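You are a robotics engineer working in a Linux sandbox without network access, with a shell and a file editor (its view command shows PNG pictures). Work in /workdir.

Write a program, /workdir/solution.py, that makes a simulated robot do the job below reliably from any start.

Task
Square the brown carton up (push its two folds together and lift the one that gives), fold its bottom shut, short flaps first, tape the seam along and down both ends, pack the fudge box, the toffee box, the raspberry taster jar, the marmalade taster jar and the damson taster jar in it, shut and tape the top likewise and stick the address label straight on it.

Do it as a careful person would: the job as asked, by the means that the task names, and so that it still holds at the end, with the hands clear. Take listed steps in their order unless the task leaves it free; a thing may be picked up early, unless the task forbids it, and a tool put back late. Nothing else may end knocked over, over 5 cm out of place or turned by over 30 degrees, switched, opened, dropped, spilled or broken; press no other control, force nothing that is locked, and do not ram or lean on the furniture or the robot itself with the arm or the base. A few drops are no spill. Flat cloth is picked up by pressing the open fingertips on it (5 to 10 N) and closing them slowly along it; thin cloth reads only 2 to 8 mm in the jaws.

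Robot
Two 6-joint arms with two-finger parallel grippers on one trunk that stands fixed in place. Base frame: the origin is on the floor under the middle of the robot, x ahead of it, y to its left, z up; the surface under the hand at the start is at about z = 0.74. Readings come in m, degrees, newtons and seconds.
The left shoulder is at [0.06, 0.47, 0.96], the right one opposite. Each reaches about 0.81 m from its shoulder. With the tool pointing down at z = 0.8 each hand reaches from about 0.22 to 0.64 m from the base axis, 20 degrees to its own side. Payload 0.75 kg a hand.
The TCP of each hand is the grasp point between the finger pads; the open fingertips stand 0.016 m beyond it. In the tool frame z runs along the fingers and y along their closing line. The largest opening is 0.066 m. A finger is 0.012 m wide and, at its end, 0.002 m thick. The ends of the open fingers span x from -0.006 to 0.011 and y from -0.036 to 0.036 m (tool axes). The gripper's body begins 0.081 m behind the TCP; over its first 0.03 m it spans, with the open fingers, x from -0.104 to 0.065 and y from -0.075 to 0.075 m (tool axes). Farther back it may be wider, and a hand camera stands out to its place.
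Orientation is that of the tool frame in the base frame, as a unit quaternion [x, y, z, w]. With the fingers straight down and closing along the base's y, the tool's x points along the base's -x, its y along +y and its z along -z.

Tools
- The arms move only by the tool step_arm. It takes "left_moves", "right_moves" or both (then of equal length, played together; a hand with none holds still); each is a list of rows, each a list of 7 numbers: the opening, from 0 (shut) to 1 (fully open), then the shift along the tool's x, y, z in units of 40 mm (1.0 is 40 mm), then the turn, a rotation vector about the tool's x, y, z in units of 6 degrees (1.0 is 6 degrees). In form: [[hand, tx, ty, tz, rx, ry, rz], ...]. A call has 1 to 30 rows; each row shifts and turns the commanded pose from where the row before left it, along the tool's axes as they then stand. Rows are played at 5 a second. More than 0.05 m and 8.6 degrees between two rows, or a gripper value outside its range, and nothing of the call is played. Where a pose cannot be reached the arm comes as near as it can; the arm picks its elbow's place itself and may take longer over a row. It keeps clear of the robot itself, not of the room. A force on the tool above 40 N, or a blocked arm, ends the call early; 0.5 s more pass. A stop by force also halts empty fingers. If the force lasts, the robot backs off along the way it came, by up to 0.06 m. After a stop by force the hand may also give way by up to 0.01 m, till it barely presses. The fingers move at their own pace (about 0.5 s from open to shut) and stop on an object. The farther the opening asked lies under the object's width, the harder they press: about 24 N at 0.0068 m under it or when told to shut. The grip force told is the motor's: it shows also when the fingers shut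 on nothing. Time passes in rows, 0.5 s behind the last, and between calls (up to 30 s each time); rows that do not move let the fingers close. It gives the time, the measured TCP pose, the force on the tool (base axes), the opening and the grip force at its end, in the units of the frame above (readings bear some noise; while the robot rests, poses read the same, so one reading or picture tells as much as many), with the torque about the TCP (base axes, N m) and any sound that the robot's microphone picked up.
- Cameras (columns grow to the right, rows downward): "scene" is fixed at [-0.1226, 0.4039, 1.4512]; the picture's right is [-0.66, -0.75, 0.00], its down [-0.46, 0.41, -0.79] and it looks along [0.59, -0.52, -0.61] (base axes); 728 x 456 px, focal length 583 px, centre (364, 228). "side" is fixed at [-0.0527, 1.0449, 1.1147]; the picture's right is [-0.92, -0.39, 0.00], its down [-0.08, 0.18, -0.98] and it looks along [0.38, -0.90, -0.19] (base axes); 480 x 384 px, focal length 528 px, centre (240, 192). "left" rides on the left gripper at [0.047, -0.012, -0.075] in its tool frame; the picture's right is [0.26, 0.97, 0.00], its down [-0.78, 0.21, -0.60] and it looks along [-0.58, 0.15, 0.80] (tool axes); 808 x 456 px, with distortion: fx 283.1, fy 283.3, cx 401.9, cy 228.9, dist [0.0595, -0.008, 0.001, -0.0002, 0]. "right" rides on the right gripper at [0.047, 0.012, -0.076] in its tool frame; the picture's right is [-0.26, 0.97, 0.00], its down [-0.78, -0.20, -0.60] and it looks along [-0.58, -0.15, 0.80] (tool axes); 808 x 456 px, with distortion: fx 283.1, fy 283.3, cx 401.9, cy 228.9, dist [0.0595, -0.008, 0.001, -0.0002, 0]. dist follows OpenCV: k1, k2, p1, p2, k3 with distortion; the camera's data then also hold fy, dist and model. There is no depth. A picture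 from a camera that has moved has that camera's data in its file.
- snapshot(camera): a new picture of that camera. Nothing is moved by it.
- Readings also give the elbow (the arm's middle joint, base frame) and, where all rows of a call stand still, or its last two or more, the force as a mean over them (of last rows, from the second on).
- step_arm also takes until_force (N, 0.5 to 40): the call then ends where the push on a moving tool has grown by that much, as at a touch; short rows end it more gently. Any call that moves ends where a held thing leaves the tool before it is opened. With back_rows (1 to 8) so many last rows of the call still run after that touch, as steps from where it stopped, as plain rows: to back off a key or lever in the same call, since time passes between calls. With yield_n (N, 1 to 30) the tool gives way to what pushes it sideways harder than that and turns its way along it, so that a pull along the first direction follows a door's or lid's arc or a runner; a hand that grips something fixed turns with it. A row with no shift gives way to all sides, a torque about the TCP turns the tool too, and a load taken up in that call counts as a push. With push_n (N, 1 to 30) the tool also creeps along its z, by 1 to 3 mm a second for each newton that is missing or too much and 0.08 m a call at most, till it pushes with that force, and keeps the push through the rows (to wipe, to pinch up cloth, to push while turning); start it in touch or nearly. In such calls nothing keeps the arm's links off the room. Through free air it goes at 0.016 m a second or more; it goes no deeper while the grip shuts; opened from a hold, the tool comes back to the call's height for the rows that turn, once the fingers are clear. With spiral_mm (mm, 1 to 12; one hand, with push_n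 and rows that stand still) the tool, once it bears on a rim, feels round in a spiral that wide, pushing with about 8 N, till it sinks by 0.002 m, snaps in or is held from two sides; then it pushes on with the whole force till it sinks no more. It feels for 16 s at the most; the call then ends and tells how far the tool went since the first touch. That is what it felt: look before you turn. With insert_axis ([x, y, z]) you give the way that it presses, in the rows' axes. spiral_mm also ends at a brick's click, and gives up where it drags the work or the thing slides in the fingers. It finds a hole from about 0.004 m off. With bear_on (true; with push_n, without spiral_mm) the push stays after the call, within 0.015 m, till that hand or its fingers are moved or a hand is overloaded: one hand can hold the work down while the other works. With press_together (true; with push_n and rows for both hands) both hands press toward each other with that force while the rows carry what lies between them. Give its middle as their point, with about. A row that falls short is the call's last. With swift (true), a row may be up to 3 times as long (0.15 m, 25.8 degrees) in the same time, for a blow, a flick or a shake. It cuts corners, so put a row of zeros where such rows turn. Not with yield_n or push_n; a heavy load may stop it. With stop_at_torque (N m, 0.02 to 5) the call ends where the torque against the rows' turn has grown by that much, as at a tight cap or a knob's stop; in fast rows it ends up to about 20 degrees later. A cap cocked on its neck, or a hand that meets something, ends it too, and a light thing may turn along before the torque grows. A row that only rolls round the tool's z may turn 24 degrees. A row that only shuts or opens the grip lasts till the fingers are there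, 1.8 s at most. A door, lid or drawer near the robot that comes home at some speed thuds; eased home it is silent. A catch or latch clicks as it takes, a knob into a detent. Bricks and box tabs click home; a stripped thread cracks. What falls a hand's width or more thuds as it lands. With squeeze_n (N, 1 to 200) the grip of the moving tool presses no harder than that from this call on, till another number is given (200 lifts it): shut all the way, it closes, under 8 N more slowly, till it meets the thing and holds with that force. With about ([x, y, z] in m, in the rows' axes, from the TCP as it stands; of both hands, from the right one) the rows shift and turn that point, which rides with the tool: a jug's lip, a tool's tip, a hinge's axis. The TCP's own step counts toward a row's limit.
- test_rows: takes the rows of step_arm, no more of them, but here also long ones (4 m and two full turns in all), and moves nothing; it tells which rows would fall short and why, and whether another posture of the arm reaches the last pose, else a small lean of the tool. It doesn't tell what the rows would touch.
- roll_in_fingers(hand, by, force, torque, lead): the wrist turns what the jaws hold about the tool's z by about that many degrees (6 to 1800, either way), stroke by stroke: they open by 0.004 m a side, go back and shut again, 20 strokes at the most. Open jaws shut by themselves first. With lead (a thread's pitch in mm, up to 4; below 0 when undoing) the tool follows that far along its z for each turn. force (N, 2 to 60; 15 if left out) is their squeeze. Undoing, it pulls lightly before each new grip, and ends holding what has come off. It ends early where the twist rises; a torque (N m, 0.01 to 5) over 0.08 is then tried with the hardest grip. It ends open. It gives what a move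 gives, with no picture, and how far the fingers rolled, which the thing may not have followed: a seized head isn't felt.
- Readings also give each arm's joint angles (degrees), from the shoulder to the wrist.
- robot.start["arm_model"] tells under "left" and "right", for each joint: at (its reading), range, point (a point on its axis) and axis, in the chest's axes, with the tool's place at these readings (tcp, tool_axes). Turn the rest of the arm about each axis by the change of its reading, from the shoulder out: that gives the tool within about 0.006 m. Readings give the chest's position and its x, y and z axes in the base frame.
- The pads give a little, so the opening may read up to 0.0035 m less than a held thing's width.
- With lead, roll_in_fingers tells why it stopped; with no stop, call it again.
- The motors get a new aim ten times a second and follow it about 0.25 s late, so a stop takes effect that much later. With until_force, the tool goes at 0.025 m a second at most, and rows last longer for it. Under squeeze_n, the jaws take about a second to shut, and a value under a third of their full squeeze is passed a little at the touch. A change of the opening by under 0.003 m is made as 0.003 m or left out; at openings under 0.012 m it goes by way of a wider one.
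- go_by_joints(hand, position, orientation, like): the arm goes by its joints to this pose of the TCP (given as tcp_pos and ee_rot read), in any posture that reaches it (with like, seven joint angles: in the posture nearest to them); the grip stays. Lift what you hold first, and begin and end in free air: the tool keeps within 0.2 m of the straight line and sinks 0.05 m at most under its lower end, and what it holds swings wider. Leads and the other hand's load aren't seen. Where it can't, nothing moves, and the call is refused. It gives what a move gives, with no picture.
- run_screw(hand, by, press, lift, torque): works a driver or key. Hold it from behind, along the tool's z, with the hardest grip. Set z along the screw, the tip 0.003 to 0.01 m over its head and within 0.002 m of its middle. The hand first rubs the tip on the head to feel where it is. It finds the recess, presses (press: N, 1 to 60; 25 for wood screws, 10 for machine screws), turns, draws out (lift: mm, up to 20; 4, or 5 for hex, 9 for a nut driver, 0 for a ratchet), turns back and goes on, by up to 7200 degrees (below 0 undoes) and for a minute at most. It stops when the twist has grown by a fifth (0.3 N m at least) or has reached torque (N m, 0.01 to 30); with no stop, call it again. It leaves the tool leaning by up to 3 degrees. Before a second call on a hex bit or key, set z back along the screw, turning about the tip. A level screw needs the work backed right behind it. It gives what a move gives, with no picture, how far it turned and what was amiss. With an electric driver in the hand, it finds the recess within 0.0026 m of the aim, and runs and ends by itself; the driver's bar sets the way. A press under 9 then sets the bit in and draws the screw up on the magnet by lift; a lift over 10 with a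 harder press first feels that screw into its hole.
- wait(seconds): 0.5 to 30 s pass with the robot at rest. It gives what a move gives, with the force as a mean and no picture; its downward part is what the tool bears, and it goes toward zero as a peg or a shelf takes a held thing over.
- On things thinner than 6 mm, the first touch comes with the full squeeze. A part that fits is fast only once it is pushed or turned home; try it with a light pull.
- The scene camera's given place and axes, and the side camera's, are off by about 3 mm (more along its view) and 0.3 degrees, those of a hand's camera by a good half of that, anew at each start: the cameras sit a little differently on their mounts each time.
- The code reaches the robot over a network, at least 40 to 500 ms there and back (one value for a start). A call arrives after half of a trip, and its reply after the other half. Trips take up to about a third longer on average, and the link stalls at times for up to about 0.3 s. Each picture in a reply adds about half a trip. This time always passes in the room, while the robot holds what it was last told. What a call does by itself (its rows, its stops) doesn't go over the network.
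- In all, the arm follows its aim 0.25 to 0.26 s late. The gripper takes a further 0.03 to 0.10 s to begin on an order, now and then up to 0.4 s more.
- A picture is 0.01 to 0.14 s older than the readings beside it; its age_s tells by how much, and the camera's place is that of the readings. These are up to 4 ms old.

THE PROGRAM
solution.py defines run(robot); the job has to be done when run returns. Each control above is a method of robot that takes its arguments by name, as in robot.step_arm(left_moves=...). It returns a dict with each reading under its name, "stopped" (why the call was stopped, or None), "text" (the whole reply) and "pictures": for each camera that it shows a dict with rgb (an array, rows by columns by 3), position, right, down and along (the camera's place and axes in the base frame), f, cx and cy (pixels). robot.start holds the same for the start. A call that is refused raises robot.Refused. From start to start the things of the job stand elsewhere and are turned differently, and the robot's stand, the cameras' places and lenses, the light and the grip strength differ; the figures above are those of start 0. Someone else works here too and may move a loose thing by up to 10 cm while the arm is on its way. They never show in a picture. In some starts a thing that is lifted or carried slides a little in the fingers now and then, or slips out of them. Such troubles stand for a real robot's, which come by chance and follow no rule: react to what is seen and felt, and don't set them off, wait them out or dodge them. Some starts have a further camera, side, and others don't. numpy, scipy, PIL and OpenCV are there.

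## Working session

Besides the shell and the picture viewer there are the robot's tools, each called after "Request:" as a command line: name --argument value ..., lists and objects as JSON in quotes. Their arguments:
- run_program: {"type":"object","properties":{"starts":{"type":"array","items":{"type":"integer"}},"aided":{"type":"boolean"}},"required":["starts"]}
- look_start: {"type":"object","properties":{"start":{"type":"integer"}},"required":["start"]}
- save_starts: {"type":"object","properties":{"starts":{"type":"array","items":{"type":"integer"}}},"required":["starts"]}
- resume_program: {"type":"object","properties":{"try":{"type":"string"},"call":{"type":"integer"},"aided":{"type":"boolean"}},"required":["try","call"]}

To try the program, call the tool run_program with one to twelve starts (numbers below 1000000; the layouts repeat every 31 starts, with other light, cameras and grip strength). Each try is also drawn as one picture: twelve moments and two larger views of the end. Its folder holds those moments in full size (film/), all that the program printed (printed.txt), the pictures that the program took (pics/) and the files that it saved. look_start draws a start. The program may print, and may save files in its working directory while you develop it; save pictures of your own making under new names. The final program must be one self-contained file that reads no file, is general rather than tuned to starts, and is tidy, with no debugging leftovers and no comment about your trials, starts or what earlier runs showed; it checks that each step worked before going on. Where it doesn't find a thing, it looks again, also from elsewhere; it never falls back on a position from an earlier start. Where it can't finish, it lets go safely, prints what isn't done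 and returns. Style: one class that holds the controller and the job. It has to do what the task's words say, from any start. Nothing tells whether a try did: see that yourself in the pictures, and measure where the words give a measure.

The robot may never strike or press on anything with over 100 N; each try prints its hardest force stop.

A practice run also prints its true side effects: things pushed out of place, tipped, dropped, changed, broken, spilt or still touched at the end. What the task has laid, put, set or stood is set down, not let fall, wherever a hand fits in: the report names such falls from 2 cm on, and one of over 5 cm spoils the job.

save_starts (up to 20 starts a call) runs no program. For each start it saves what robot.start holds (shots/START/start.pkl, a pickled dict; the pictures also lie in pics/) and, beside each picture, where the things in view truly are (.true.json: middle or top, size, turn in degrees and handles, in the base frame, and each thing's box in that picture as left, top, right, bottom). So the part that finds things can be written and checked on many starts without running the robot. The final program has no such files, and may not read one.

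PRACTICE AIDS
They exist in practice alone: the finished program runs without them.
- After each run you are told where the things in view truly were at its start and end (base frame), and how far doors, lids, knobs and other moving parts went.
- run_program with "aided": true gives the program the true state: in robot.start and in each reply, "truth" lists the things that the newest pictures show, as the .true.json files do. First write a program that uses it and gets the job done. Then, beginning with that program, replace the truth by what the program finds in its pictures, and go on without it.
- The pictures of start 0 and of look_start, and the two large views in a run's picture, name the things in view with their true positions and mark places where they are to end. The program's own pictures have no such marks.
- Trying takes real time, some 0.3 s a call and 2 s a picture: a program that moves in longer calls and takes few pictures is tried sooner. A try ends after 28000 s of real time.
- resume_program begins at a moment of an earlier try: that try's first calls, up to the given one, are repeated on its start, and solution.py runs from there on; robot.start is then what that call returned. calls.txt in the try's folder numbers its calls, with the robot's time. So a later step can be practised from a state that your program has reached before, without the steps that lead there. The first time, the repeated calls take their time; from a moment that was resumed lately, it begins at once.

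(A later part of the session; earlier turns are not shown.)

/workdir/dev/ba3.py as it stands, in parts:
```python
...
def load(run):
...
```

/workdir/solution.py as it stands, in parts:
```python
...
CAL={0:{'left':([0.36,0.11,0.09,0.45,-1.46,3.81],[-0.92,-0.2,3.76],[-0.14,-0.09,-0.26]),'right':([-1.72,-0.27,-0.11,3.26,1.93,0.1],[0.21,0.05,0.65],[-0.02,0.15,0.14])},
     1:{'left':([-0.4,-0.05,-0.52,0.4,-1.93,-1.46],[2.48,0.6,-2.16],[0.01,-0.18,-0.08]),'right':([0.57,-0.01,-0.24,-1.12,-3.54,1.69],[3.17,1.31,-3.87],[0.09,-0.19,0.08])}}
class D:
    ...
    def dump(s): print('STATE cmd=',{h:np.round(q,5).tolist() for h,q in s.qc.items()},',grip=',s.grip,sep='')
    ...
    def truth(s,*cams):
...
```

```bash
cd /workdir; mkdir -p src ck
cat > src/a_head.py <<'E'
"""Erects a carton, packs it, tapes it shut and labels it with two soft-jointed arms."""
import math
from collections import namedtuple

import cv2
import numpy as np
from scipy.spatial.transform import Rotation

X, Y, Z = np.eye(3)
HANDS = ('left', 'right')
SIDE = {'left': 1.0, 'right': -1.0}         # sign of y on the hand's own side

# The arm: six joints from the shoulder out.
LOW = np.radians([-170, -100, 5, -170, 10, -170])
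HIGH = np.radians([170, 66, 170, 170, 123, 170])
PLAY = np.radians([0.15, 0.65, 0.48, 0.25, 0.28, 0.28])    # lag that friction leaves in each joint
STIFFNESS = np.array([100.0, 265.0, 240.0, 15.0, 37.0, 10.0])    # N m per radian
UPPER_ARM, FOREARM, WRIST = np.array([0.06, 0.0, 0.3]), 0.3, 0.1997
FLANGE = np.array([[0, 0, 1.0], [0, 1, 0], [-1, 0, 0]])
SPAN, TIP = 0.066, 0.016                    # largest opening; fingertips beyond the TCP

TABLE = 0.74

# A place for the tool: position, axes, opening (None keeps it) and the force it is to exert.
Aim = namedtuple('Aim', 'p R grip push', defaults=(None, (0.0, 0.0, 0.0)))
Block = namedtuple('Block', 'centre R half')


def unit(v):
    v = np.asarray(v, float)
    return v / np.linalg.norm(v)


def turn(axis, degrees):
    return cv2.Rodrigues(unit(axis) * math.radians(degrees))[0]


def exp(vector):
    return cv2.Rodrigues(np.asarray(vector, float))[0]


def log(R):
    return Rotation.from_matrix(R).as_rotvec()


def frame(z, x=None, y=None):
    """Axes with the given z, and x or y as near as may be to the given one."""
    z = unit(z)
    if y is not None:
        x = np.cross(y, z)
    x = unit(x - z * np.dot(x, z))
    return np.column_stack([x, np.cross(z, x), z])


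def sin(degrees):
    return math.sin(math.radians(degrees))


def cos(degrees):
    return math.cos(math.radians(degrees))


def spin(axis, angle):
    """Rotation about the x, y or z axis (0, 1, 2), in radians."""
    c, s, R = math.cos(angle), math.sin(angle), np.eye(3)
    i, j = (axis + 1) % 3, (axis + 2) % 3
    R[i, i], R[i, j], R[j, i], R[j, j] = c, -s, s, c
    return R


def shoulder(hand):
    return np.array([0.06, 0.47 * SIDE[hand], 0.96])


def linkage(hand, q):
    """TCP, tool axes, and a point on and the direction of each joint's axis."""
    s, base = -SIDE[hand], shoulder(hand)
    waist = spin(2, s * q[0])
    elbow = base + waist @ spin(1, q[1]) @ UPPER_ARM
    forearm = waist @ spin(1, q[1] + q[2] - math.pi / 2)
    wrist = elbow + forearm[:, 0] * FOREARM
    rolled = forearm @ spin(0, s * q[3])
    R = rolled @ spin(1, q[4]) @ spin(0, s * q[5]) @ FLANGE
    points = np.array([base, base, elbow, wrist, wrist, wrist])
    axes = np.array([s * Z, waist[:, 1], waist[:, 1], s * forearm[:, 0], rolled[:, 1], s * R[:, 2]])
    return wrist + R[:, 2] * WRIST, R, points, axes


def forward(hand, q):
    return linkage(hand, q)[:2]


def inverse(hand, p, R):
    """Joint angles for a tool pose, or None where it is out of reach."""
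    s, w = -SIDE[hand], p - R[:, 2] * WRIST - shoulder(hand)
    upper, crank = np.linalg.norm(UPPER_ARM), math.atan2(UPPER_ARM[0], UPPER_ARM[2])
    c = (w @ w - upper ** 2 - FOREARM ** 2) / (2 * upper * FOREARM)
    if abs(c) > 1:
        return None
    bend = math.acos(c)
    lean = math.atan2(math.hypot(w[0], w[1]), w[2]) - math.atan2(FOREARM * math.sin(bend), upper + FOREARM * c)
    heading = math.atan2(w[1], w[0])
    M = (spin(2, heading) @ spin(1, lean + bend - math.pi / 2)).T @ R @ FLANGE.T
    return np.array([s * heading, lean - crank, bend + crank, s * math.atan2(M[1, 0], -M[2, 0]),
                     math.acos(np.clip(M[0, 0], -1, 1)), s * math.atan2(M[0, 1], M[0, 2])])


def leeway(q):
    """Degrees to the nearest joint limit; the stretched elbow counts as one."""
    if q is None:
        return -90.0
    return math.degrees(min((q - LOW).min(), (HIGH - q).min(), q[2] - 0.45))


def shell(x, y, z, pitch=0.014):
    """Points on the faces of a box with the given extents."""
    axes = [np.linspace(a, b, max(2, math.ceil((b - a) / pitch) + 1)) for a, b in (x, y, z)]
    grid = np.stack(np.meshgrid(*axes, indexing='ij'), -1).reshape(-1, 3)
    return grid[((grid == grid.min(0)) | (grid == grid.max(0))).any(1)]


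def hand_shape(opening):
    """Points on the gripper and its cameras, in the tool frame."""
    half = opening * SPAN / 2
    parts = [shell((-0.038, 0.022), (-0.075, 0.075), (-0.100, -0.077), 0.02),
             shell((0.040, 0.066), (-0.030, 0.030), (-0.097, -0.073), 0.03),
             shell((-0.104, -0.060), (-0.022, 0.022), (-0.135, -0.088), 0.025),
             shell((-0.035, 0.035), (-0.035, 0.035), (-0.225, -0.100), 0.036)]
    for z in np.linspace(TIP, -0.068, 8):
        low, high, thick = (np.interp(-z, [-TIP, 0.02, 0.045], v) for v in
                            ([-0.004, -0.018, -0.028], [0.010, 0.021, 0.028], [0.002, 0.020, 0.027]))
        parts.append([[x, s * (half + y), z] for x in (low, high) for y in (0.001, thick) for s in (1, -1)])
    return np.vstack(parts)


def gap(points, block):
    """Signed distance of each point from a block."""
    d = np.abs((points - block.centre) @ block.R) - block.half
    return np.linalg.norm(np.maximum(d, 0), axis=-1) + np.minimum(d.max(-1), 0)


def between(a, b, t):
    return Aim(a.p + (b.p - a.p) * t, a.R @ exp(log(a.R.T @ b.R) * t), b.grip,
               np.multiply(a.push, 1 - t) + np.multiply(b.push, t))


def shifted(aim, by, **changes):
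    return aim._replace(p=aim.p + by, **changes)

E
cat > src/b_ctrl.py <<'E'

class Job:
    def __init__(self, robot):
        self.robot, self.reading = robot, robot.start
        self.offset = {h: np.zeros(6) for h in HANDS}       # true joint angles less their readings
        self.command = {h: self.joints(h) for h in HANDS}   # what the robot holds, as it reads joints
        self.lag = {h: np.zeros(6) for h in HANDS}          # which way each joint moved last
        self.trim = {h: np.zeros(6) for h in HANDS}
        self.aim = {h: Aim(*self.pose(h), 1.0) for h in HANDS}
        self.load = {h: np.empty((0, 3)) for h in HANDS}    # points on what a hand carries
        self.blocks = {'table': Block(np.array([0.5, 0, TABLE - 0.5]), np.eye(3), np.array([1, 1.5, 0.5])),
                       'stand': Block(np.array([-0.22, 0, 0.33]), np.eye(3), np.array([0.4, 0.6, 0.5]))}
        self.random = np.random.default_rng(0)

    # ---------------------------------------------------------------- moving the arms

    def joints(self, hand):
        return np.radians(np.delete(self.reading[hand + '_joint angles'], 2))

    def pose(self, hand):
        """Where the tool truly is."""
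        return forward(hand, self.joints(hand) + self.offset[hand])

    def point(self, hand, on_tool):
        p, R = self.pose(hand)
        return p + R @ on_tool

    def behind(self, hand):
        """How far the fingertips stay behind their aim."""
        aim = self.aim[hand]
        return aim.p + aim.R[:, 2] * TIP - self.point(hand, Z * TIP)

    def width(self, hand):
        return self.reading[hand + '_width']

    def solve(self, hand, aim):
        q = inverse(hand, aim.p, aim.R)
        if leeway(q) < -12 or (q < LOW - 0.06).any() or (q > HIGH + 0.05).any():
            raise RuntimeError(f'the {hand} hand cannot reach {np.round(aim.p, 3)}')
        return q

    def rows(self, hand, path):
        """Rows for step_arm that lead the joints by their friction and by the force to be exerted."""
        before, rows = self.solve(hand, self.aim[hand]), []
        for aim in path:
            q = self.solve(hand, aim)
            self.lag[hand] = np.clip(self.lag[hand] + (q - before) / 0.003, -1, 1)
            p, R, points, axes = linkage(hand, q)
            torque = np.cross(axes, p + R[:, 2] * TIP - points) @ aim.push
            command = q - self.offset[hand] + self.lag[hand] * PLAY + self.trim[hand] + torque / STIFFNESS
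            grip = self.aim[hand].grip if aim.grip is None else aim.grip
            (p0, R0), (p1, R1) = forward(hand, self.command[hand]), forward(hand, command)
            rows.append([grip, *(R0.T @ (p1 - p0) / 0.04), *(np.degrees(log(R0.T @ R1)) / 6)])
            self.command[hand], self.aim[hand], before = command, aim._replace(grip=grip), q
        return np.array(rows)

    def follow(self, paths, **options):
        """Plays a path for each hand given. Returns why the robot stopped early, or None."""
        count = max(map(len, paths.values()))
        rows = {h: self.rows(h, path + path[-1:] * (count - len(path))) for h, path in paths.items()}
        size = np.max([[np.linalg.norm(r[:, 1:4], axis=1) / 1.2, np.linalg.norm(r[:, 4:], axis=1) / 1.4]
                       for r in rows.values()], axis=(0, 1))
        parts = np.maximum(1, np.ceil(size)).astype(int)
        for h in rows:
            rows[h] = np.array([piece for row, n in zip(rows[h], parts) for piece in self.split(row, n)])
        for first in range(0, parts.sum(), 30):
            moves = {h + '_moves': r[first:first + 30].tolist() for h, r in rows.items()}
            self.reading = self.robot.step_arm(**moves, **options)
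            if self.reading['stopped'] or 'commanded pose is now' in self.reading['text']:
                for h in HANDS:
                    self.command[h], self.lag[h], self.trim[h] = self.joints(h), np.zeros(6), np.zeros(6)
                    self.aim[h] = Aim(*self.pose(h), self.aim[h].grip)
                return self.reading['stopped'] or 'fell short'
        return None

    @staticmethod
    def split(row, count):
        step = exp(np.radians(row[4:]) * 6 / count).T
        return [[row[0], *(np.linalg.matrix_power(step, k) @ row[1:4] / count), *(row[4:] / count)]
                for k in range(count)]

    def move(self, speed=0.15, hold=0, options=None, **aims):
        """Straight moves through an aim or a list of aims for each hand given, in step with each other."""
        aims = {h: a if isinstance(a, list) else [a] for h, a in aims.items()}
        paths, last = {h: [] for h in aims}, dict(self.aim)
        for k in range(max(map(len, aims.values()))):
            goal = {h: a[min(k, len(a) - 1)] for h, a in aims.items()}
            count = max(math.ceil(max(np.linalg.norm(a.p - last[h].p) * 5 / speed,
                                      np.linalg.norm(log(last[h].R.T @ a.R)) / min(0.13, 0.04 + speed),
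                                      np.linalg.norm(np.subtract(a.push, last[h].push)) / 3, 0.5))
                        for h, a in goal.items())
            for h, a in goal.items():
                paths[h] += [between(last[h], a, (i + 1) / count) for i in range(count)]
            last = goal
        return self.follow({h: p + p[-1:] * hold for h, p in paths.items()}, **(options or {}))

    def settle(self, *hands, within=0.0015):
        """Takes out what the joints still lag behind their aim in free air."""
        for _ in range(3):
            late = [h for h in hands if np.linalg.norm(self.behind(h)) > within]
            if not late:
                return
            for h in late:
                error = self.solve(h, self.aim[h]) - self.joints(h) - self.offset[h]
                error[np.abs(error) < 0.0012] = 0
                same = np.sign(error) * self.lag[h] > 0.5
                self.trim[h] = np.clip(self.trim[h] + 0.8 * error * same, -0.03, 0.03)
                self.lag[h] = np.where(error == 0, self.lag[h], np.sign(error))
            self.follow({h: [self.aim[h]] * 2 for h in late})

    def grip(self, hand, opening, **options):
        self.follow({hand: [self.aim[hand]._replace(grip=opening)] * 3}, **options)

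    def body(self, hand, q, opening=1.0):
        """Points on the hand, its load and its arm, and the radius round each."""
        p, R, joints, _ = linkage(hand, q)
        shape = np.vstack([SHAPES[round(opening * 4)], self.load[hand]])
        t = np.linspace(0, 1, 9)[:, None]
        arm = np.vstack([joints[2] + (joints[3] - joints[2]) * t, joints[2] + (joints[1] - joints[2]) * t[:5]])
        return np.vstack([p + shape @ R.T, arm]), np.r_[np.zeros(len(shape)), np.full(len(arm), 0.035)]

    def clearance(self, hand, q, opening=1.0, ignore=(), other=None):
        """Least distance of an arm from the known things and from the other arm at its joints `other`."""
        points, radius = self.body(hand, q, opening)
        least = min((gap(points, b) - radius).min() for name, b in self.blocks.items() if name not in ignore)
        if other is not None:
            theirs, their_radius = self.body(HANDS[hand == 'left'], other)
            apart = np.linalg.norm(points[::3, None] - theirs[::3], axis=2) - radius[::3, None] - their_radius[::3]
            least = min(least, apart.min() - 0.025)
        return least

    def route(self, hand, goal, other):
        """Joint angles along a way clear of things, found by growing two trees toward each other."""
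        start, opening = self.solve(hand, self.aim[hand]), self.aim[hand].grip
        ends = [(q, self.clearance(hand, q, opening, other=other) - 0.003) for q in (start, goal)]

        def free(a, b):
            for t in np.linspace(1, 0, 1 + math.ceil(np.linalg.norm((b - a) * REACH) / 0.015 + 1e-9))[:-1]:
                q = a + (b - a) * t
                need = min(0.025, *(c + 0.1 * np.linalg.norm((q - end) * REACH) for end, c in ends))
                if self.clearance(hand, q, opening, other=other) < need:
                    return False
            return True

        way, trees = [start, goal] if free(start, goal) else None, ([[start]], [[goal]])
        for attempt in range(1500):
            if way:
                break
            own, far = trees[attempt % 2], trees[1 - attempt % 2]
            branch = own[self.random.integers(len(own))]
            q = np.clip(branch[-1] + self.random.normal(0, 0.05, 6) / REACH + [0, -0.1, 0, 0, 0, 0], LOW, HIGH)
            if leeway(q) >= 0 and free(branch[-1], q):
                own.append(branch + [q])
                near = min(far, key=lambda b: np.linalg.norm((b[-1] - q) * REACH))
                if free(q, near[-1]):
                    way = (own[-1] + near[::-1])[::-1 if attempt % 2 else 1]
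        if not way:
            raise RuntimeError(f'no clear way for the {hand} arm')
        short = [0]
        while short[-1] < len(way) - 1:
            i = short[-1]
            short.append(next(j for j in range(len(way) - 1, i, -1) if j == i + 1 or free(way[i], way[j])))
        path = []
        for a, b in zip(short, short[1:]):
            step = way[b] - way[a]
            (p0, R0), (p1, R1) = forward(hand, way[a]), forward(hand, way[b])
            count = math.ceil(max(np.linalg.norm(p1 - p0) / 0.04, np.linalg.norm(log(R0.T @ R1)) / 0.125,
                                  np.abs(step).max() / 0.14, 0.5))
            path += [way[a] + step * (k + 1) / count for k in range(count)]
        return path

    def travel(self, **aims):
        """Takes each hand given to its aim through free air; both at once where they keep apart."""
        here = {h: self.solve(h, self.aim[h]) for h in HANDS}
        there = {h: self.solve(h, a) for h, a in aims.items()}
        ways = {h: self.route(h, q, here[HANDS[h == 'left']] if len(aims) == 1 else None) for h, q in there.items()}
        if len(ways) == 2:
            count = max(map(len, ways.values()))
            a, b = (w + w[-1:] * (count - len(w)) for w in (ways['left'], ways['right']))
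            least = min(0.01, self.clearance('left', a[-1], other=b[-1]), self.clearance('left', a[0], other=b[0]))
            if any(self.clearance('left', p, other=q) < min(least, self.clearance('left', p)) - 0.005
                   for p, q in zip(a, b)):
                return [self.travel(**{h: aim}) for h, aim in aims.items()][-1]
        for h in ways:
            self.trim[h] = np.zeros(6)
        return self.follow({h: [Aim(*forward(h, q)) for q in way] + [aims[h]] for h, way in ways.items()})

E
cat >> src/a_head.py <<'E'

SHAPES = [hand_shape(k / 4) for k in range(5)]
REACH = np.array([0.5, 0.5, 0.4, 0.2, 0.22, 0.11])      # how far the tool sweeps for a radian of each joint

E
cat > dev/devtail.py <<'E'

# ------------------------------------------------------------------ dev harness
import pickle, os, sys
sys.path.insert(0,'/workdir/dev')
np.set_printoptions(suppress=True,precision=4,linewidth=200)
class Count:
    def __init__(s,robot): s.r=robot; s.n=0; s.start=robot.start; s.Refused=robot.Refused; s.truth={t['name']:t for t in robot.start.get('truth',[])}
    def __getattr__(s,name):
        f=getattr(s.r,name)
        def g(**kw):
            s.n+=1; r=f(**kw)
            if name=='snapshot': s.truth.update({t['name']:t for t in r.get('truth',[])}); s.fresh={t['name']:t for t in r.get('truth',[])}
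            elif name=='step_arm':
                ex=[l for l in r['text'].split('\n') if l and not l.startswith(('time','left_','right_','chest','left joints','right joints'))]
                if ex: print('   !',s.n,r['time'],' '.join(ex)[:260])
            return r
        return g
def mm(v): return str(np.round(np.asarray(v)*1000).astype(int).tolist()).replace(' ','')
class Dev(Job):
    def __init__(s,robot,start=None,ck=None):
        super().__init__(Count(robot)); s.mock=hasattr(robot,'mock'); s.jlog=[]
        if start is not None:
            from cal0 import CAL
            for h in HANDS: s.offset[h]=np.radians(CAL[start][h][0]); s.aim[h]=Aim(*s.pose(h),1.0)
        if ck:
            d=pickle.load(open(f'/workdir/runs/{ck}.ck','rb')); s.robot.n=d.pop('calls'); s.robot.truth=d.pop('truth')
            for k,v in d.items(): setattr(s,k,s.thaw(v))
            if s.mock: robot.set(s.command,s.aim); s.reading=robot.read()
    def freeze(s,v):
        if isinstance(v,tuple) and hasattr(v,'_fields'): return ('@',type(v).__name__,[s.freeze(x) for x in v])
        if isinstance(v,dict): return {k:s.freeze(x) for k,x in v.items()}
        if isinstance(v,list): return [s.freeze(x) for x in v]
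        return v
    def thaw(s,v):
        if isinstance(v,tuple) and len(v)==3 and isinstance(v[0],str) and v[0]=='@': return globals()[v[1]](*[s.thaw(x) for x in v[2]])
        if isinstance(v,dict): return {k:s.thaw(x) for k,x in v.items()}
        if isinstance(v,list): return [s.thaw(x) for x in v]
        return v
    def save(s,name):
        if s.mock: return
        d={k:s.freeze(v) for k,v in s.__dict__.items() if k not in('robot','mock','jlog')}; d['calls']=s.robot.n; d['truth']=s.robot.truth
        pickle.dump(d,open(name+'.ck','wb')); print('CK',name,'call',s.robot.n,'t',s.reading['time'])
    def snap(s,*cams):
        for c in cams: s.robot.snapshot(camera=c)
    def show(s,tag,*cams,hands=HANDS):
        o=str(tag)
        for h in hands: o+=f" {h[0]}{mm(s.point(h,Z*TIP))} b{mm(s.behind(h))} F{mm(np.array(s.reading[h+'_wrist_force'])/1000)}"+(f" w{s.width(h)*1000:.1f}" if 0.002<s.width(h)<0.064 else '')
        T={}
        for c in cams: s.snap(c); T.update(s.robot.fresh)
        if T:
            o+=' |'
            for n,t in sorted(T.items()):
                if 'now' in t and 'carton' in n and abs(t['now'])>0.6 and 'back wall' not in n: o+=f" {'w' if 'wall' in n else ''.join(w[0] for w in n.split()[2:4])}={t['now']:.0f}"
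            for n in ('brown carton','red tape gun')[:1+getattr(s,'showgun',0)]:
                c=T.get(n)
                if c: o+=f" {n.split()[-1][0]}{mm(c['centre'])} y{c['yaw']:.0f} t{c['tilt']}"
        print(o); s.jlog.append({h:(s.command[h],s.joints(h),s.offset[h],s.lag[h],s.aim[h].push,s.reading[h+'_wrist_force']) for h in HANDS})
        if not s.mock: pickle.dump(s.jlog,open('jlog.pkl','wb'))
        return s.robot.truth
E
cat > dev/mock2.py <<'E'
"""kinematic dry run of solution.py"""
import sys,os,pickle,runpy,glob,json,io,contextlib; sys.path.insert(0,'/workdir/dev')
import numpy as np
G=runpy.run_path('/workdir/solution.py'); fw,inv,exp,HANDS=G['forward'],G['inverse'],G['exp'],G['HANDS']
class Mock:
    mock=True
    class Refused(Exception): pass
    def __init__(s,i):
        s.start=pickle.load(open(f'/workdir/shots/{i}/start.pkl','rb')); s.t=0; s.n=0
        s.T=[t for f in glob.glob(f'/workdir/shots/{i}/pics/*.true.json') for t in json.load(open(f))['things']]; s.start['truth']=s.T
        s.q={h:np.radians(np.delete(s.start[h+'_joint angles'],2)) for h in HANDS}; s.w={h:0.0659 for h in HANDS}
    def set(s,q,aim): s.q=dict(q); s.T=[]
    def read(s):
        r={'stopped':None,'text':'','time':round(s.t,1),'truth':s.T,'pictures':{}}
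        for h in HANDS: r.update({h+'_wrist_force':[0,0,0],h+'_moment':[0,0,0],h+'_width':s.w[h],h+'_gripper_force':0,h+'_joint angles':list(np.insert(np.degrees(s.q[h]),2,0))})
        return r
    def step_arm(s,**kw):
        s.n+=1
        for h in HANDS:
            rows=kw.get(h+'_moves') or []; assert len(rows)<=30
            for row in rows:
                p,R=fw(h,s.q[h]); t=np.array(row[1:4])*0.04; w=np.radians(row[4:7])*6
                assert np.linalg.norm(t)<=0.05 and np.degrees(np.linalg.norm(w))<=8.6 and 0<=row[0]<=1,('row too long',row)
                q=inv(h,p+R@t,R@exp(w))
                if G['leeway'](q)<-2: print('MOCK: limit',h,'call',s.n,None if q is None else np.degrees(q).round())
                elif np.abs(q-s.q[h]).max()>0.5: print('MOCK: jump',h,'call',s.n,np.degrees(q).round())
                if q is not None: s.q[h]=q
                s.w[h]=row[0]*0.0659
        s.t+=0.7+0.2*max(len(kw.get(h+'_moves') or []) for h in HANDS); return s.read()
    def wait(s,seconds): return s.read()
    def snapshot(s,camera): return {'pictures':{camera:s.start['pictures'].get(camera)},'truth':s.T,'text':'','stopped':None}
buf=io.StringIO(); os.chdir('/tmp'); m=Mock(int(sys.argv[1]) if len(sys.argv)>1 else 0)
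try:
    with contextlib.redirect_stdout(buf): G['run'](m)
    print('mock ok',round(m.t),'s')
finally:
    print('\n'.join([l for l in buf.getvalue().split('\n') if l.startswith(('WARN','MOCK','DBG'))][:14]))
E
cat > dev/b.sh <<'E'
#!/bin/sh
# dev build: src + harness + stdin, then a dry run
cd /workdir; cat src/*.py dev/devtail.py > solution.py; cat >> solution.py; python3 dev/mock2.py $1 2>&1 | tail -16
E
chmod +x dev/b.sh
cat > src/e_carton.py <<'E'
    # ---------------------------------------------------------------- the carton

    def edge_aim(self, hand, y, z, push=(0, 0, 0)):
        """Shut fingers leaning so that one edge of their tips leads toward the carton, that edge at y, z."""
        if hand == 'left':
            R, edge = frame([0, -sin(45), -cos(45)], x=-X), np.array([0.003, -0.002, TIP])
        else:
            R, edge = frame([0, sin(38), -cos(38)], x=-Y), np.array([-0.004, 0, TIP])
        return Aim(np.array([self.work[0], y, z]) - R @ edge, R, 0.0, push)

    def fold_aims(self, hinge, opened, force):
        """Both hands on the folds of the carton, opened by so many degrees; `hinge` is the edge it stands on."""
        right, left = min(opened, 84), max(0, opened - 84)
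        near = np.array([0, hinge + LENGTH * cos(left), TABLE + BOARD + LENGTH * sin(left)])
        far = np.array([0, hinge - WIDTH * cos(right), TABLE + BOARD + WIDTH * sin(right)])
        push = unit(near - far) * force
        return self.edge_aim('left', *near[1:], -push), self.edge_aim('right', *far[1:], push)

    def bend(self, hinge, first, last, force):
        aims = [self.fold_aims(hinge, a, force(a)) for a in np.linspace(first, last, 2 + int(abs(last - first) / 5))]
        return self.move(0.07, left=[a for a, _ in aims], right=[b for _, b in aims])

    def clamp_aims(self, centre, pitch, lean, apart=0.0, force=0.0):
        """Open fingertips on both short walls; at pitch 0 the line through the tips is level."""
        aims = {}
        for h in HANDS:
            s = SIDE[h]
            R = turn(Y, pitch) @ turn(X, s * lean) @ frame(-s * Y, x=-Z)
            edge = np.array([np.interp(lean, [-3, 3], [0.010, -0.004]), 0, TIP])
            aims[h] = Aim(centre + s * Y * (LENGTH / 2 + BOARD + apart) - R @ edge, R, 1.0, -s * Y * force)
        return aims

E
sed -i 's/^TABLE = 0.74$/TABLE = 0.74\nLENGTH, WIDTH, DEPTH, FLAP, BOARD = 0.21, 0.15, 0.101, 0.076, 0.0035      # the carton/' src/a_head.py
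cat > /tmp/t.py <<'E'
exec(open('/workdir/src/a_head.py').read()+open('/workdir/src/b_ctrl.py').read()+open('/workdir/src/e_carton.py').read())
np.set_printoptions(suppress=True,precision=2)
for pitch,lean,z in ((0,25,0.815),(0,0,0.91),(45,0,0.91),(90,0,0.91),(90,0,0.866),(135,0,.91),(180,0,.91),(180,-25,0.8),(-45,0,.91),(-90,0,.91),(-180,0,.91)):
    a=Job.clamp_aims(None,np.array([0.37,0,z]),pitch,lean); print(pitch,lean,[np.degrees(inverse(h,a[h].p,a[h].R)).round() for h in HANDS],a['left'].R[:,2])
E
python3 /tmp/t.py
```

```text
0 25 [array([  28.,   35.,  119.,  104.,   56., -152.]), array([  28.,   35.,  119.,  104.,   56., -152.])] [ 0.   -0.91 -0.42]
0 0 [array([  25.,   32.,  122.,  113.,   79., -156.]), array([  25.,   32.,  122.,  113.,   79., -156.])] [ 0. -1.  0.]
45 0 [array([  25.,   32.,  121.,  113.,   79., -111.]), array([  25.,   32.,  121.,  113.,   79., -111.])] [ 0. -1.  0.]
90 0 [array([ 25.,  33., 121., 113.,  79., -66.]), array([ 25.,  33., 121., 113.,  79., -66.])] [ 0. -1.  0.]
90 0 [array([ 25.,  41., 119., 114.,  82., -72.]), array([ 25.,  41., 119., 114.,  82., -72.])] [ 0. -1.  0.]
135 0 [array([ 25.,  33., 121., 113.,  79., -21.]), array([ 25.,  33., 121., 113.,  79., -21.])] [ 0. -1.  0.]
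180 0 [array([ 25.,  33., 122., 113.,  80.,  23.]), array([ 25.,  33., 122., 113.,  80.,  23.])] [ 0. -1.  0.]
180 -25 [array([ 28.,  38., 119., 105.,  56.,  24.]), array([ 28.,  38., 119., 105.,  56.,  24.])] [ 0.   -0.91 -0.42]
-45 0 [array([ 25.,  32., 122., 113.,  79., 159.]), array([ 25.,  32., 122., 113.,  79., 159.])] [ 0. -1.  0.]
-90 0 [array([ 25.,  32., 122., 113.,  79., 113.]), array([ 25.,  32., 122., 113.,  79., 113.])] [ 0. -1.  0.]
-180 0 [array([ 25.,  33., 122., 113.,  80.,  23.]), array([ 25.,  33., 122., 113.,  80.,  23.])] [ 0. -1.  0.]
```

```bash
cd /workdir; cat >> src/e_carton.py <<'E'
    def finger_aim(self, hand, point, tilt, push=(0, 0, 0), grip=0.0):
        """Fingertips at a point, the tool leaning back toward its shoulder."""
        out = unit((point - shoulder(hand)) * [1, 1, 0])
        R = frame(out * sin(tilt) - Z * cos(tilt), x=-out - Z)
        return Aim(point - R @ [0.003, 0, TIP], R, grip, push)

    def slide_flat(self, centre, yaw, goal):
        """Draws the flat carton to the goal, square to the robot, under a fingertip of each hand."""
        def spots(t, height, force):
            middle, along = centre + (goal - centre) * t, turn(Z, yaw * (1 - t)) @ Y
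            return {h: self.finger_aim(h, middle + along * SIDE[h] * 0.13 + Z * height, 25, -Z * force) for h in HANDS}
        self.travel(**spots(0, 0.05, 0))
        self.move(0.08, **spots(0, 0.008, 0))
        self.move(hold=1, **spots(0, 0.008, 7))
        self.move(0.08, hold=1, **spots(1, 0.008, 7))
        self.move(**spots(1, 0.008, 0))
        self.move(**spots(1, 0.06, 0))

E
dev/b.sh <<'E'
def carry(j,h,a,b):
    A=j.finger_aim(h,np.array([*a,0.752]),12,grip=1.0); B=j.finger_aim(h,np.array([*b,0.752]),12,grip=None)
    j.travel(**{h:shifted(A,Z*0.06)}); j.move(0.08,**{h:A}); j.show('at',hands=[h]); j.grip(h,0.4)
    j.move(**{h:shifted(A,Z*0.07,grip=None)}); j.move(**{h:shifted(B,Z*0.07)}); j.move(0.06,hold=1,**{h:B}); j.show('put',hands=[h]); j.grip(h,1); j.move(**{h:shifted(B,Z*0.07)})
def run(robot):
    j=Dev(robot,0); j.work=np.array([0.37,0.0,TABLE])
    carry(j,'left',(0.345,0.172),(0.30,0.44)); carry(j,'left',(0.332,0.106),(0.37,0.44)); carry(j,'left',(0.483,0.091),(0.44,0.44))
    j.slide_flat(np.array([0.42,-0.14,TABLE]),0,np.array([0.37,-0.07,TABLE]))
    c=j.show('slid','scene')['brown carton']['centre']; j.save('flat')
    hinge=c[1]-0.105
    if j.mock: hinge=-0.1
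    a,b=j.fold_aims(hinge,2,0); a,b=shifted(a,Y*0.012-Z*0.001),shifted(b,-Y*0.012)
    j.travel(left=shifted(a,Z*0.04),right=shifted(b,Z*0.04)); j.move(0.05,left=a,right=b); j.show('down')
    j.move(0.03,left=shifted(a,-Y*0.014),right=shifted(b,Y*0.014)); j.show('touch')
    a,b=j.fold_aims(hinge,2,17); j.move(left=a,right=b,hold=1); j.show('push','scene')
    F=lambda t:np.interp(t,[2,15,50,90],[17,15,10,7])
    for s,e in ((2,12),(12,40),(40,84),(84,120),(120,149)):
        j.bend(hinge,s,e,F); j.show(e,'scene')
    j.snap('side'); j.save('bent')
    j.bend(hinge,149,95,lambda t:np.interp(t,[95,149],[2,6])); j.show('back','scene')
    a,b=j.fold_aims(hinge,80,0); j.move(0.05,left=shifted(a,Y*0.02+Z*0.004),right=shifted(b,-Y*0.02)); j.show('free','scene'); j.save('tube')
E
```

```text
    j.slide_flat(np.array([0.42,-0.14,TABLE]),0,np.array([0.37,-0.07,TABLE]))
    ~~~~~~~~~~~~^^^^^^^^^^^^^^^^^^^^^^^^^^^^^^^^^^^^^^^^^^^^^^^^^^^^^^^^^^^^^
  File "/workdir/solution.py", line 386, in slide_flat
    self.move(0.08, **spots(0, 0.008, 0))
    ~~~~~~~~~^^^^^^^^^^^^^^^^^^^^^^^^^^^^
  File "/workdir/solution.py", line 249, in move
    return self.follow({h: p + p[-1:] * hold for h, p in paths.items()}, **(options or {}))
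           ~~~~~~~~~~~^^^^^^^^^^^^^^^^^^^^^^^^^^^^^^^^^^^^^^^^^^^^^^^^^^^^^^^^^^^^^^^^^^^^^
  File "/workdir/solution.py", line 214, in follow
    rows = {h: self.rows(h, path + path[-1:] * (count - len(path))) for h, path in paths.items()}
               ~~~~~~~~~^^^^^^^^^^^^^^^^^^^^^^^^^^^^^^^^^^^^^^^^^^^
  File "/workdir/solution.py", line 200, in rows
    q = self.solve(hand, aim)
  File "/workdir/solution.py", line 193, in solve
    raise RuntimeError(f'the {hand} hand cannot reach {np.round(aim.p, 3)}')
RuntimeError: the right hand cannot reach [ 0.416 -0.272  0.778]
```

Request:
run_program --starts '[0]' --aided true

```text
start 0: the program crashed; ended at 48 s after 25 calls; force stops 0; side effects: none; picture: runs/020_start0/film.png
truly, at the start (base frame, m): brown carton middle [0.42, -0.065, 0.742], turned -90.0 degrees; fudge box middle [0.609, -0.219, 0.754], turned -16.0 degrees; brown carton inside top [0.375, -0.065, 0.818], turned -90.0 degrees; toffee box middle [0.613, -0.3, 0.757], turned 19.0 degrees; raspberry taster jar middle [0.332, 0.106, 0.761], turned 81.0 degrees; marmalade taster jar middle [0.483, 0.091, 0.761], turned -70.0 degrees; damson taster jar middle [0.345, 0.172, 0.761], turned -23.0 degrees; address label middle [0.63, 0.07, 0.815], turned -90.0 degrees; brown carton back bottom flap middle [0.331, -0.215, 0.751], turned to 0.0 degrees (shut 90.0, open 0.0); brown carton back wall middle [0.42, -0.215, 0.751], turned to 178.0 degrees (shut 90.0, open 0.0); brown carton left bottom flap middle [0.335, -0.035, 0.748], turned to 0.0 degrees (shut 90.0, open 0.0); brown carton back top flap middle [0.509, -0.215, 0.751], turned to 0.0 degrees (shut 90.0, open 0.0); brown carton front bottom flap middle [0.331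, -0.065, 0.742], turned to 0.0 degrees (shut 90.0, open 0.0); brown carton left wall middle [0.42, -0.035, 0.748], turned to 2.0 degrees (shut 90.0, open 0.0); brown carton front top flap middle [0.509, -0.065, 0.742], turned to 0.0 degrees (shut 90.0, open 0.0); brown carton left top flap middle [0.505, -0.035, 0.748], turned to 0.0 degrees (shut 90.0, open 0.0)
truly, at the end (base frame, m): brown carton middle [0.42, -0.065, 0.742], turned -90.0 degrees; fudge box middle [0.609, -0.219, 0.754], turned -16.0 degrees; brown carton inside top [0.375, -0.065, 0.818], turned -90.0 degrees; toffee box middle [0.613, -0.3, 0.757], turned 19.0 degrees; raspberry taster jar middle [0.368, 0.439, 0.761], turned 128.0 degrees; marmalade taster jar middle [0.437, 0.441, 0.761], turned -33.0 degrees; damson taster jar middle [0.299, 0.44, 0.761], turned 17.0 degrees; address label middle [0.63, 0.07, 0.815], turned -90.0 degrees; brown carton left wall middle [0.42, -0.035, 0.748], turned to 2.0 degrees (shut 90.0, open 0.0); brown carton back wall middle [0.42, -0.215, 0.751], turned to 178.0 degrees (shut 90.0, open 0.0); brown carton left bottom flap middle [0.335, -0.035, 0.748], turned to 0.0 degrees (shut 90.0, open 0.0); brown carton left top flap middle [0.505, -0.035, 0.748], turned to 0.0 degrees (shut 90.0, open 0.0); brown carton back bottom flap middle [0.331, -0.215, 0.751], turned to 0.0 degrees (shut 90.0, open 0.0); brown carton back top flap middle [0.509, -0.215, 0.751], turned to 0.0 degrees (shut 90.0, open 0.0); brown carton front bottom flap middle [0.331, -0.065, 0.742], turned to 0.0 degrees (shut 90.0, open 0.0); brown carton front top flap middle [0.509, -0.065, 0.742], turned to 0.0 degrees (shut 90.0, open 0.0)
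truly, parts that move: brown carton back bottom flap turns from 90 (shut) to 0 (open) degrees: 0 at the start, 0 to 0 on the way, 0 at the end; brown carton back wall turns from 90 (shut) to 0 (open) degrees: 178 at the start, 178 to 178 on the way, 178 at the end; brown carton left bottom flap turns from 90 (shut) to 0 (open) degrees: 0 at the start, 0 to 0 on the way, 0 at the end; brown carton back top flap turns from 90 (shut) to 0 (open) degrees: 0 at the start, 0 to 0 on the way, 0 at the end; brown carton front bottom flap turns from 90 (shut) to 0 (open) degrees: 0 at the start, 0 to 0 on the way, 0 at the end; brown carton left wall turns from 90 (shut) to 0 (open) degrees: 2 at the start, 2 to 2 on the way, 2 at the end; brown carton front top flap turns from 90 (shut) to 0 (open) degrees: 0 at the start, 0 to 0 on the way, 0 at the end; brown carton left top flap turns from 90 (shut) to 0 (open) degrees: 0 at the start, 0 to 0 on the way, 0 at the end
at l[347,171,753] b[0,-1,0] F[1,-1,4]
put l[301,437,750] b[2,2,2] F[2,1,7] w42.9
at l[333,105,751] b[1,-1,1] F[2,-2,4]
put l[370,436,750] b[3,4,2] F[1,0,5] w42.9
at l[483,87,751] b[2,2,2] F[0,-1,5]
put l[440,437,749] b[2,3,4] F[2,0,3] w42.5
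Traceback (most recent call last):
  File "solution.py", line 458, in run
    j.slide_flat(np.array([0.42,-0.14,TABLE]),0,np.array([0.37,-0.07,TABLE]))
    ~~~~~~~~~~~~^^^^^^^^^^^^^^^^^^^^^^^^^^^^^^^^^^^^^^^^^^^^^^^^^^^^^^^^^^^^^
  File "solution.py", line 386, in slide_flat
    self.move(0.08, **spots(0, 0.008, 0))
    ~~~~~~~~~^^^^^^^^^^^^^^^^^^^^^^^^^^^^
  File "solution.py", line 249, in move
    return self.follow({h: p + p[-1:] * hold for h, p in paths.items()}, **(options or {}))
           ~~~~~~~~~~~^^^^^^^^^^^^^^^^^^^^^^^^^^^^^^^^^^^^^^^^^^^^^^^^^^^^^^^^^^^^^^^^^^^^^
  File "solution.py", line 214, in follow
    rows = {h: self.rows(h, path + path[-1:] * (count - len(path))) for h, path in paths.items()}
               ~~~~~~~~~^^^^^^^^^^^^^^^^^^^^^^^^^^^^^^^^^^^^^^^^^^^
  File "solution.py", line 200, in rows
    q = self.solve(hand, aim)
  File "solution.py", line 193, in solve
    raise RuntimeError(f'the {hand} hand cannot reach {np.round(aim.p, 3)}')
RuntimeError: the right hand cannot reach [ 0.416 -0.272  0.778]
```

```bash
cd /workdir; python3 - <<'E'
s=open('src/e_carton.py').read()
a=s.index('    def finger_aim'); b=s.index('    def slide_flat')
s=s[:a]+'''    def finger_aim(self, hand, point, push=(0, 0, 0), grip=0.0):
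        """Fingertips at a point, the tool leaning toward its shoulder no more than the reach needs."""
        out = unit((point - shoulder(hand)) * [1, 1, 0])
        for tilt in range(0, 60, 3):
            R = frame(out * sin(tilt) - Z * cos(tilt), x=-out - Z)
            aim = Aim(point - R @ [0.003, 0, TIP], R, grip, push)
            if leeway(inverse(hand, aim.p, R)) > 18:
                break
        return aim

'''+s[b:].replace(', 25, -Z',', -Z')
open('src/e_carton.py','w').write(s)
t=open('solution.py').read(); t=t[t.index('def carry(j'):].replace(',12,grip',',grip'); open('/tmp/x.py','w').write(t)
E
dev/b.sh < /tmp/x.py
```

```text
    carry(j,'left',(0.345,0.172),(0.30,0.44)); carry(j,'left',(0.332,0.106),(0.37,0.44)); carry(j,'left',(0.483,0.091),(0.44,0.44))
    ~~~~~^^^^^^^^^^^^^^^^^^^^^^^^^^^^^^^^^^^^
  File "/workdir/solution.py", line 458, in carry
    j.move(**{h:shifted(A,Z*0.07,grip=None)}); j.move(**{h:shifted(B,Z*0.07)}); j.move(0.06,hold=1,**{h:B}); j.show('put',hands=[h]); j.grip(h,1); j.move(**{h:shifted(B,Z*0.07)})
                                               ~~~~~~^^^^^^^^^^^^^^^^^^^^^^^^^
  File "/workdir/solution.py", line 249, in move
    return self.follow({h: p + p[-1:] * hold for h, p in paths.items()}, **(options or {}))
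           ~~~~~~~~~~~^^^^^^^^^^^^^^^^^^^^^^^^^^^^^^^^^^^^^^^^^^^^^^^^^^^^^^^^^^^^^^^^^^^^^
  File "/workdir/solution.py", line 214, in follow
    rows = {h: self.rows(h, path + path[-1:] * (count - len(path))) for h, path in paths.items()}
               ~~~~~~~~~^^^^^^^^^^^^^^^^^^^^^^^^^^^^^^^^^^^^^^^^^^^
  File "/workdir/solution.py", line 200, in rows
    q = self.solve(hand, aim)
  File "/workdir/solution.py", line 193, in solve
    raise RuntimeError(f'the {hand} hand cannot reach {np.round(aim.p, 3)}')
RuntimeError: the left hand cannot reach [0.294 0.414 0.834]
```

```bash
cd /workdir; cat > /tmp/t.py <<'E'
exec(open('/workdir/src/a_head.py').read())
np.set_printoptions(suppress=True,precision=2,linewidth=200)
for z in (0.76,0.85,1.0):
  for r in (0.2,0.25,0.3,0.4,0.5,0.58):
    q=inverse('left',np.array([0.06+r,0.47,z]),frame(-Z,x=-X)); print(z,r,None if q is None else np.degrees(q).round(),end=' | ')
  print()
E
python3 /tmp/t.py; grep -n "def carry" -A3 solution.py | cut -c1-200
```

```text
0.76 0.2 [ -0.  10. 153.  -0.  18.  -0.] | 0.76 0.25 [ -0.  14. 143.  -0.  23.  -0.] | 0.76 0.3 [ -0.  19. 132.  -0.  29.  -0.] | 0.76 0.4 [ -0.  31. 109.  -0.  41.  -0.] | 0.76 0.5 [-0. 45. 80. -0. 55. -0.] | 0.76 0.58 [-0. 62. 45. -0. 73. -0.] | 
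0.85 0.2 [ -0. -13. 149.  -0.  44.  -0.] | 0.85 0.25 [ -0.  -4. 139.  -0.  45.  -0.] | 0.85 0.3 [ -0.   4. 129.  -0.  47.  -0.] | 0.85 0.4 [ -0.  19. 106.  -0.  55.  -0.] | 0.85 0.5 [-0. 36. 77. -0. 67. -0.] | 0.85 0.58 [-0. 56. 40. -0. 84. -0.] | 
1.0 0.2 [ -0. -30. 129.  -0.  80.  -0.] | 1.0 0.25 [ -0. -19. 122.  -0.  78.  -0.] | 1.0 0.3 [ -0. -10. 113.  -0.  77.  -0.] | 1.0 0.4 [-0.  9. 91. -0. 81. -0.] | 1.0 0.5 [-0. 30. 59. -0. 92. -0.] | 1.0 0.58 None | 
455:def carry(j,h,a,b):
456-    A=j.finger_aim(h,np.array([*a,0.752]),grip=1.0); B=j.finger_aim(h,np.array([*b,0.752]),grip=None)
457-    j.travel(**{h:shifted(A,Z*0.06)}); j.move(0.08,**{h:A}); j.show('at',hands=[h]); j.grip(h,0.4)
458-    j.move(**{h:shifted(A,Z*0.07,grip=None)}); j.move(**{h:shifted(B,Z*0.07)}); j.move(0.06,hold=1,**{h:B}); j.show('put',hands=[h]); j.grip(h,1); j.move(**{h:shifted(B,Z*0.07)})
```

```bash
cd /workdir; python3 - <<'E'
s=open('src/e_carton.py').read()
a=s.index('        for tilt in range(0, 60, 3):'); b=s.index('    def slide_flat')
s=s[:a]+'''        frames = [frame(out * sin(tilt) - Z * cos(tilt), x=-out - Z) for tilt in range(0, 55, 3)]
        aims = [Aim(point - R @ [0.003, 0, TIP], R, grip, push) for R in frames]
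        return max(aims, key=lambda a: min(leeway(inverse(hand, a.p, a.R)), 12) - 0.1 * a.R[2, 2] + 0.0)

'''.replace("- 0.1 * a.R[2, 2] + 0.0","- a.R[2, 2]")+s[b:]
open('src/e_carton.py','w').write(s)
E
dev/b.sh < /tmp/x.py
```

```text
mock ok 84 s
```

Request:
run_program --starts '[0]' --aided true

```text
start 0: the program ran to its end; ended at 88 s after 51 calls; force stops 0; side effects: none; picture: runs/021_start0/film.png
truly, at the start (base frame, m): brown carton middle [0.42, -0.065, 0.742], turned -90.0 degrees; fudge box middle [0.609, -0.219, 0.754], turned -16.0 degrees; brown carton inside top [0.375, -0.065, 0.818], turned -90.0 degrees; toffee box middle [0.613, -0.3, 0.757], turned 19.0 degrees; raspberry taster jar middle [0.332, 0.106, 0.761], turned 81.0 degrees; marmalade taster jar middle [0.483, 0.091, 0.761], turned -70.0 degrees; damson taster jar middle [0.345, 0.172, 0.761], turned -23.0 degrees; address label middle [0.63, 0.07, 0.815], turned -90.0 degrees; brown carton back bottom flap middle [0.331, -0.215, 0.751], turned to 0.0 degrees (shut 90.0, open 0.0); brown carton back wall middle [0.42, -0.215, 0.751], turned to 178.0 degrees (shut 90.0, open 0.0); brown carton left bottom flap middle [0.335, -0.035, 0.748], turned to 0.0 degrees (shut 90.0, open 0.0); brown carton back top flap middle [0.509, -0.215, 0.751], turned to 0.0 degrees (shut 90.0, open 0.0); brown carton front bottom flap middle [0.331, -0.065, 0.742], turned to 0.0 degrees (shut 90.0, open 0.0); brown carton left wall middle [0.42, -0.035, 0.748], turned to 2.0 degrees (shut 90.0, open 0.0); brown carton front top flap middle [0.509, -0.065, 0.742], turned to 0.0 degrees (shut 90.0, open 0.0); brown carton left top flap middle [0.505, -0.035, 0.748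], turned to 0.0 degrees (shut 90.0, open 0.0)
truly, at the end (base frame, m): brown carton middle [0.377, 0.009, 0.742], turned -87.0 degrees; fudge box middle [0.609, -0.219, 0.754], turned -16.0 degrees; brown carton inside top [0.333, 0.007, 0.818], turned -87.0 degrees; toffee box middle [0.613, -0.3, 0.757], turned 19.0 degrees; raspberry taster jar middle [0.368, 0.439, 0.761], turned 129.0 degrees; marmalade taster jar middle [0.438, 0.443, 0.761], turned -33.0 degrees; damson taster jar middle [0.296, 0.232, 0.761], turned -26.0 degrees; address label middle [0.63, 0.07, 0.815], turned -90.0 degrees; brown carton left wall middle [0.373, 0.105, 0.818], turned to 82.0 degrees (shut 90.0, open 0.0); brown carton right wall middle [0.383, -0.108, 0.818], turned to 82.0 degrees (shut 90.0, open 0.0); brown carton left bottom flap middle [0.288, 0.101, 0.818], turned to 0.0 degrees (shut 90.0, open 0.0); brown carton left top flap middle [0.458, 0.109, 0.818], turned to 0.0 degrees (shut 90.0, open 0.0); brown carton right bottom flap middle [0.298, -0.112, 0.818], turned to -0.0 degrees (shut 90.0, open 0.0); brown carton right top flap middle [0.468, -0.104, 0.818], turned to 0.0 degrees (shut 90.0, open 0.0); brown carton back wall middle [0.378, -0.012, 0.894], turned to 98.0 degrees (shut 90.0, open 0.0); brown carton back bottom flap middle [0.29, -0.016, 0.894], turned to 0.0 degrees (shut 90.0, open 0.0)
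truly, parts that move: brown carton back bottom flap turns from 90 (shut) to 0 (open) degrees: 0 at the start, 0 to 0 on the way, 0 at the end; brown carton back wall turns from 90 (shut) to 0 (open) degrees: 178 at the start, 45 to 178 on the way, 98 at the end; brown carton left bottom flap turns from 90 (shut) to 0 (open) degrees: 0 at the start, 0 to 0 on the way, 0 at the end; brown carton back top flap turns from 90 (shut) to 0 (open) degrees: 0 at the start, 0 to 0 on the way, 0 at the end; brown carton front bottom flap turns from 90 (shut) to 0 (open) degrees: 0 at the start, 0 to 0.1 on the way, 0 at the end; brown carton left wall turns from 90 (shut) to 0 (open) degrees: 2 at the start, 2 to 135 on the way, 82 at the end; brown carton front top flap turns from 90 (shut) to 0 (open) degrees: 0 at the start, 0 to 0.4 on the way, 0.4 at the end; brown carton left top flap turns from 90 (shut) to 0 (open) degrees: 0 at the start, 0 to 0 on the way, 0 at the end
at l[347,171,752] b[0,-1,0] F[1,-1,4]
put l[301,437,749] b[2,3,3] F[2,0,5] w25.9
at l[333,105,750] b[0,-1,2] F[2,-2,4]
put l[370,437,750] b[2,3,2] F[1,0,4] w42.9
at l[484,88,750] b[1,1,3] F[1,-1,4]
put l[441,439,749] b[2,1,3] F[0,0,8] w42.5
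slid l[374,58,795] b[-2,0,5] F[1,-2,-6] r[374,-196,799] b[-1,-2,1] F[1,1,-8] | w=2 c[374,2,742] y-89 t0
down l[377,123,742] b[-4,1,-1] F[-6,4,6] r[373,-263,747] b[-3,-2,-1] F[-7,-3,9]
touch l[376,107,741] b[-3,2,0] F[-6,4,6] r[375,-262,747] b[-5,11,-1] F[-13,-16,20]
push l[380,109,746] b[-7,2,-4] F[7,11,-8] r[377,-250,753] b[-7,-3,-7] F[0,-17,0] | w=4 c[379,8,744] y-89 t1
12 l[380,108,748] b[-7,3,-6] F[5,11,-9] r[376,-246,779] b[-6,-4,-6] F[6,-13,-8] | w=15 c[379,7,744] y-89 t1
40 l[378,107,748] b[-5,4,-6] F[1,9,-8] r[375,-212,845] b[-5,-6,-7] F[0,-9,-2] | w=44 c[378,6,744] y-88 t1
84 l[375,105,747] b[-2,6,-5] F[6,2,-10] r[370,-111,894] b[0,-8,-4] F[-4,-8,8] | w=90 w=90 c[377,3,745] y-88 t2
120 l[369,61,872] b[4,10,-6] F[0,0,-8] r[369,-107,894] b[1,-12,-4] F[-3,-3,1] | w=128 w=128 c[371,-18,807] y-87 t38
149 l[410,18,929] b[-37,-28,3] F[-8,27,3] r[390,-129,891] b[-20,10,-1] F[-3,-18,-1] | w=135 w=135 c[399,-31,838] y-100 t61
back l[377,109,784] b[-4,-1,-2] F[1,3,4] r[374,-113,892] b[-4,-6,-2] F[4,3,4] | w=97 w=97 c[379,9,763] y-88 t12
free l[372,130,747] b[1,2,0] F[1,-1,4] r[369,-149,885] b[1,0,4] F[10,6,-5] | w=82 w=82 c[377,9,742] y-87 t0
```

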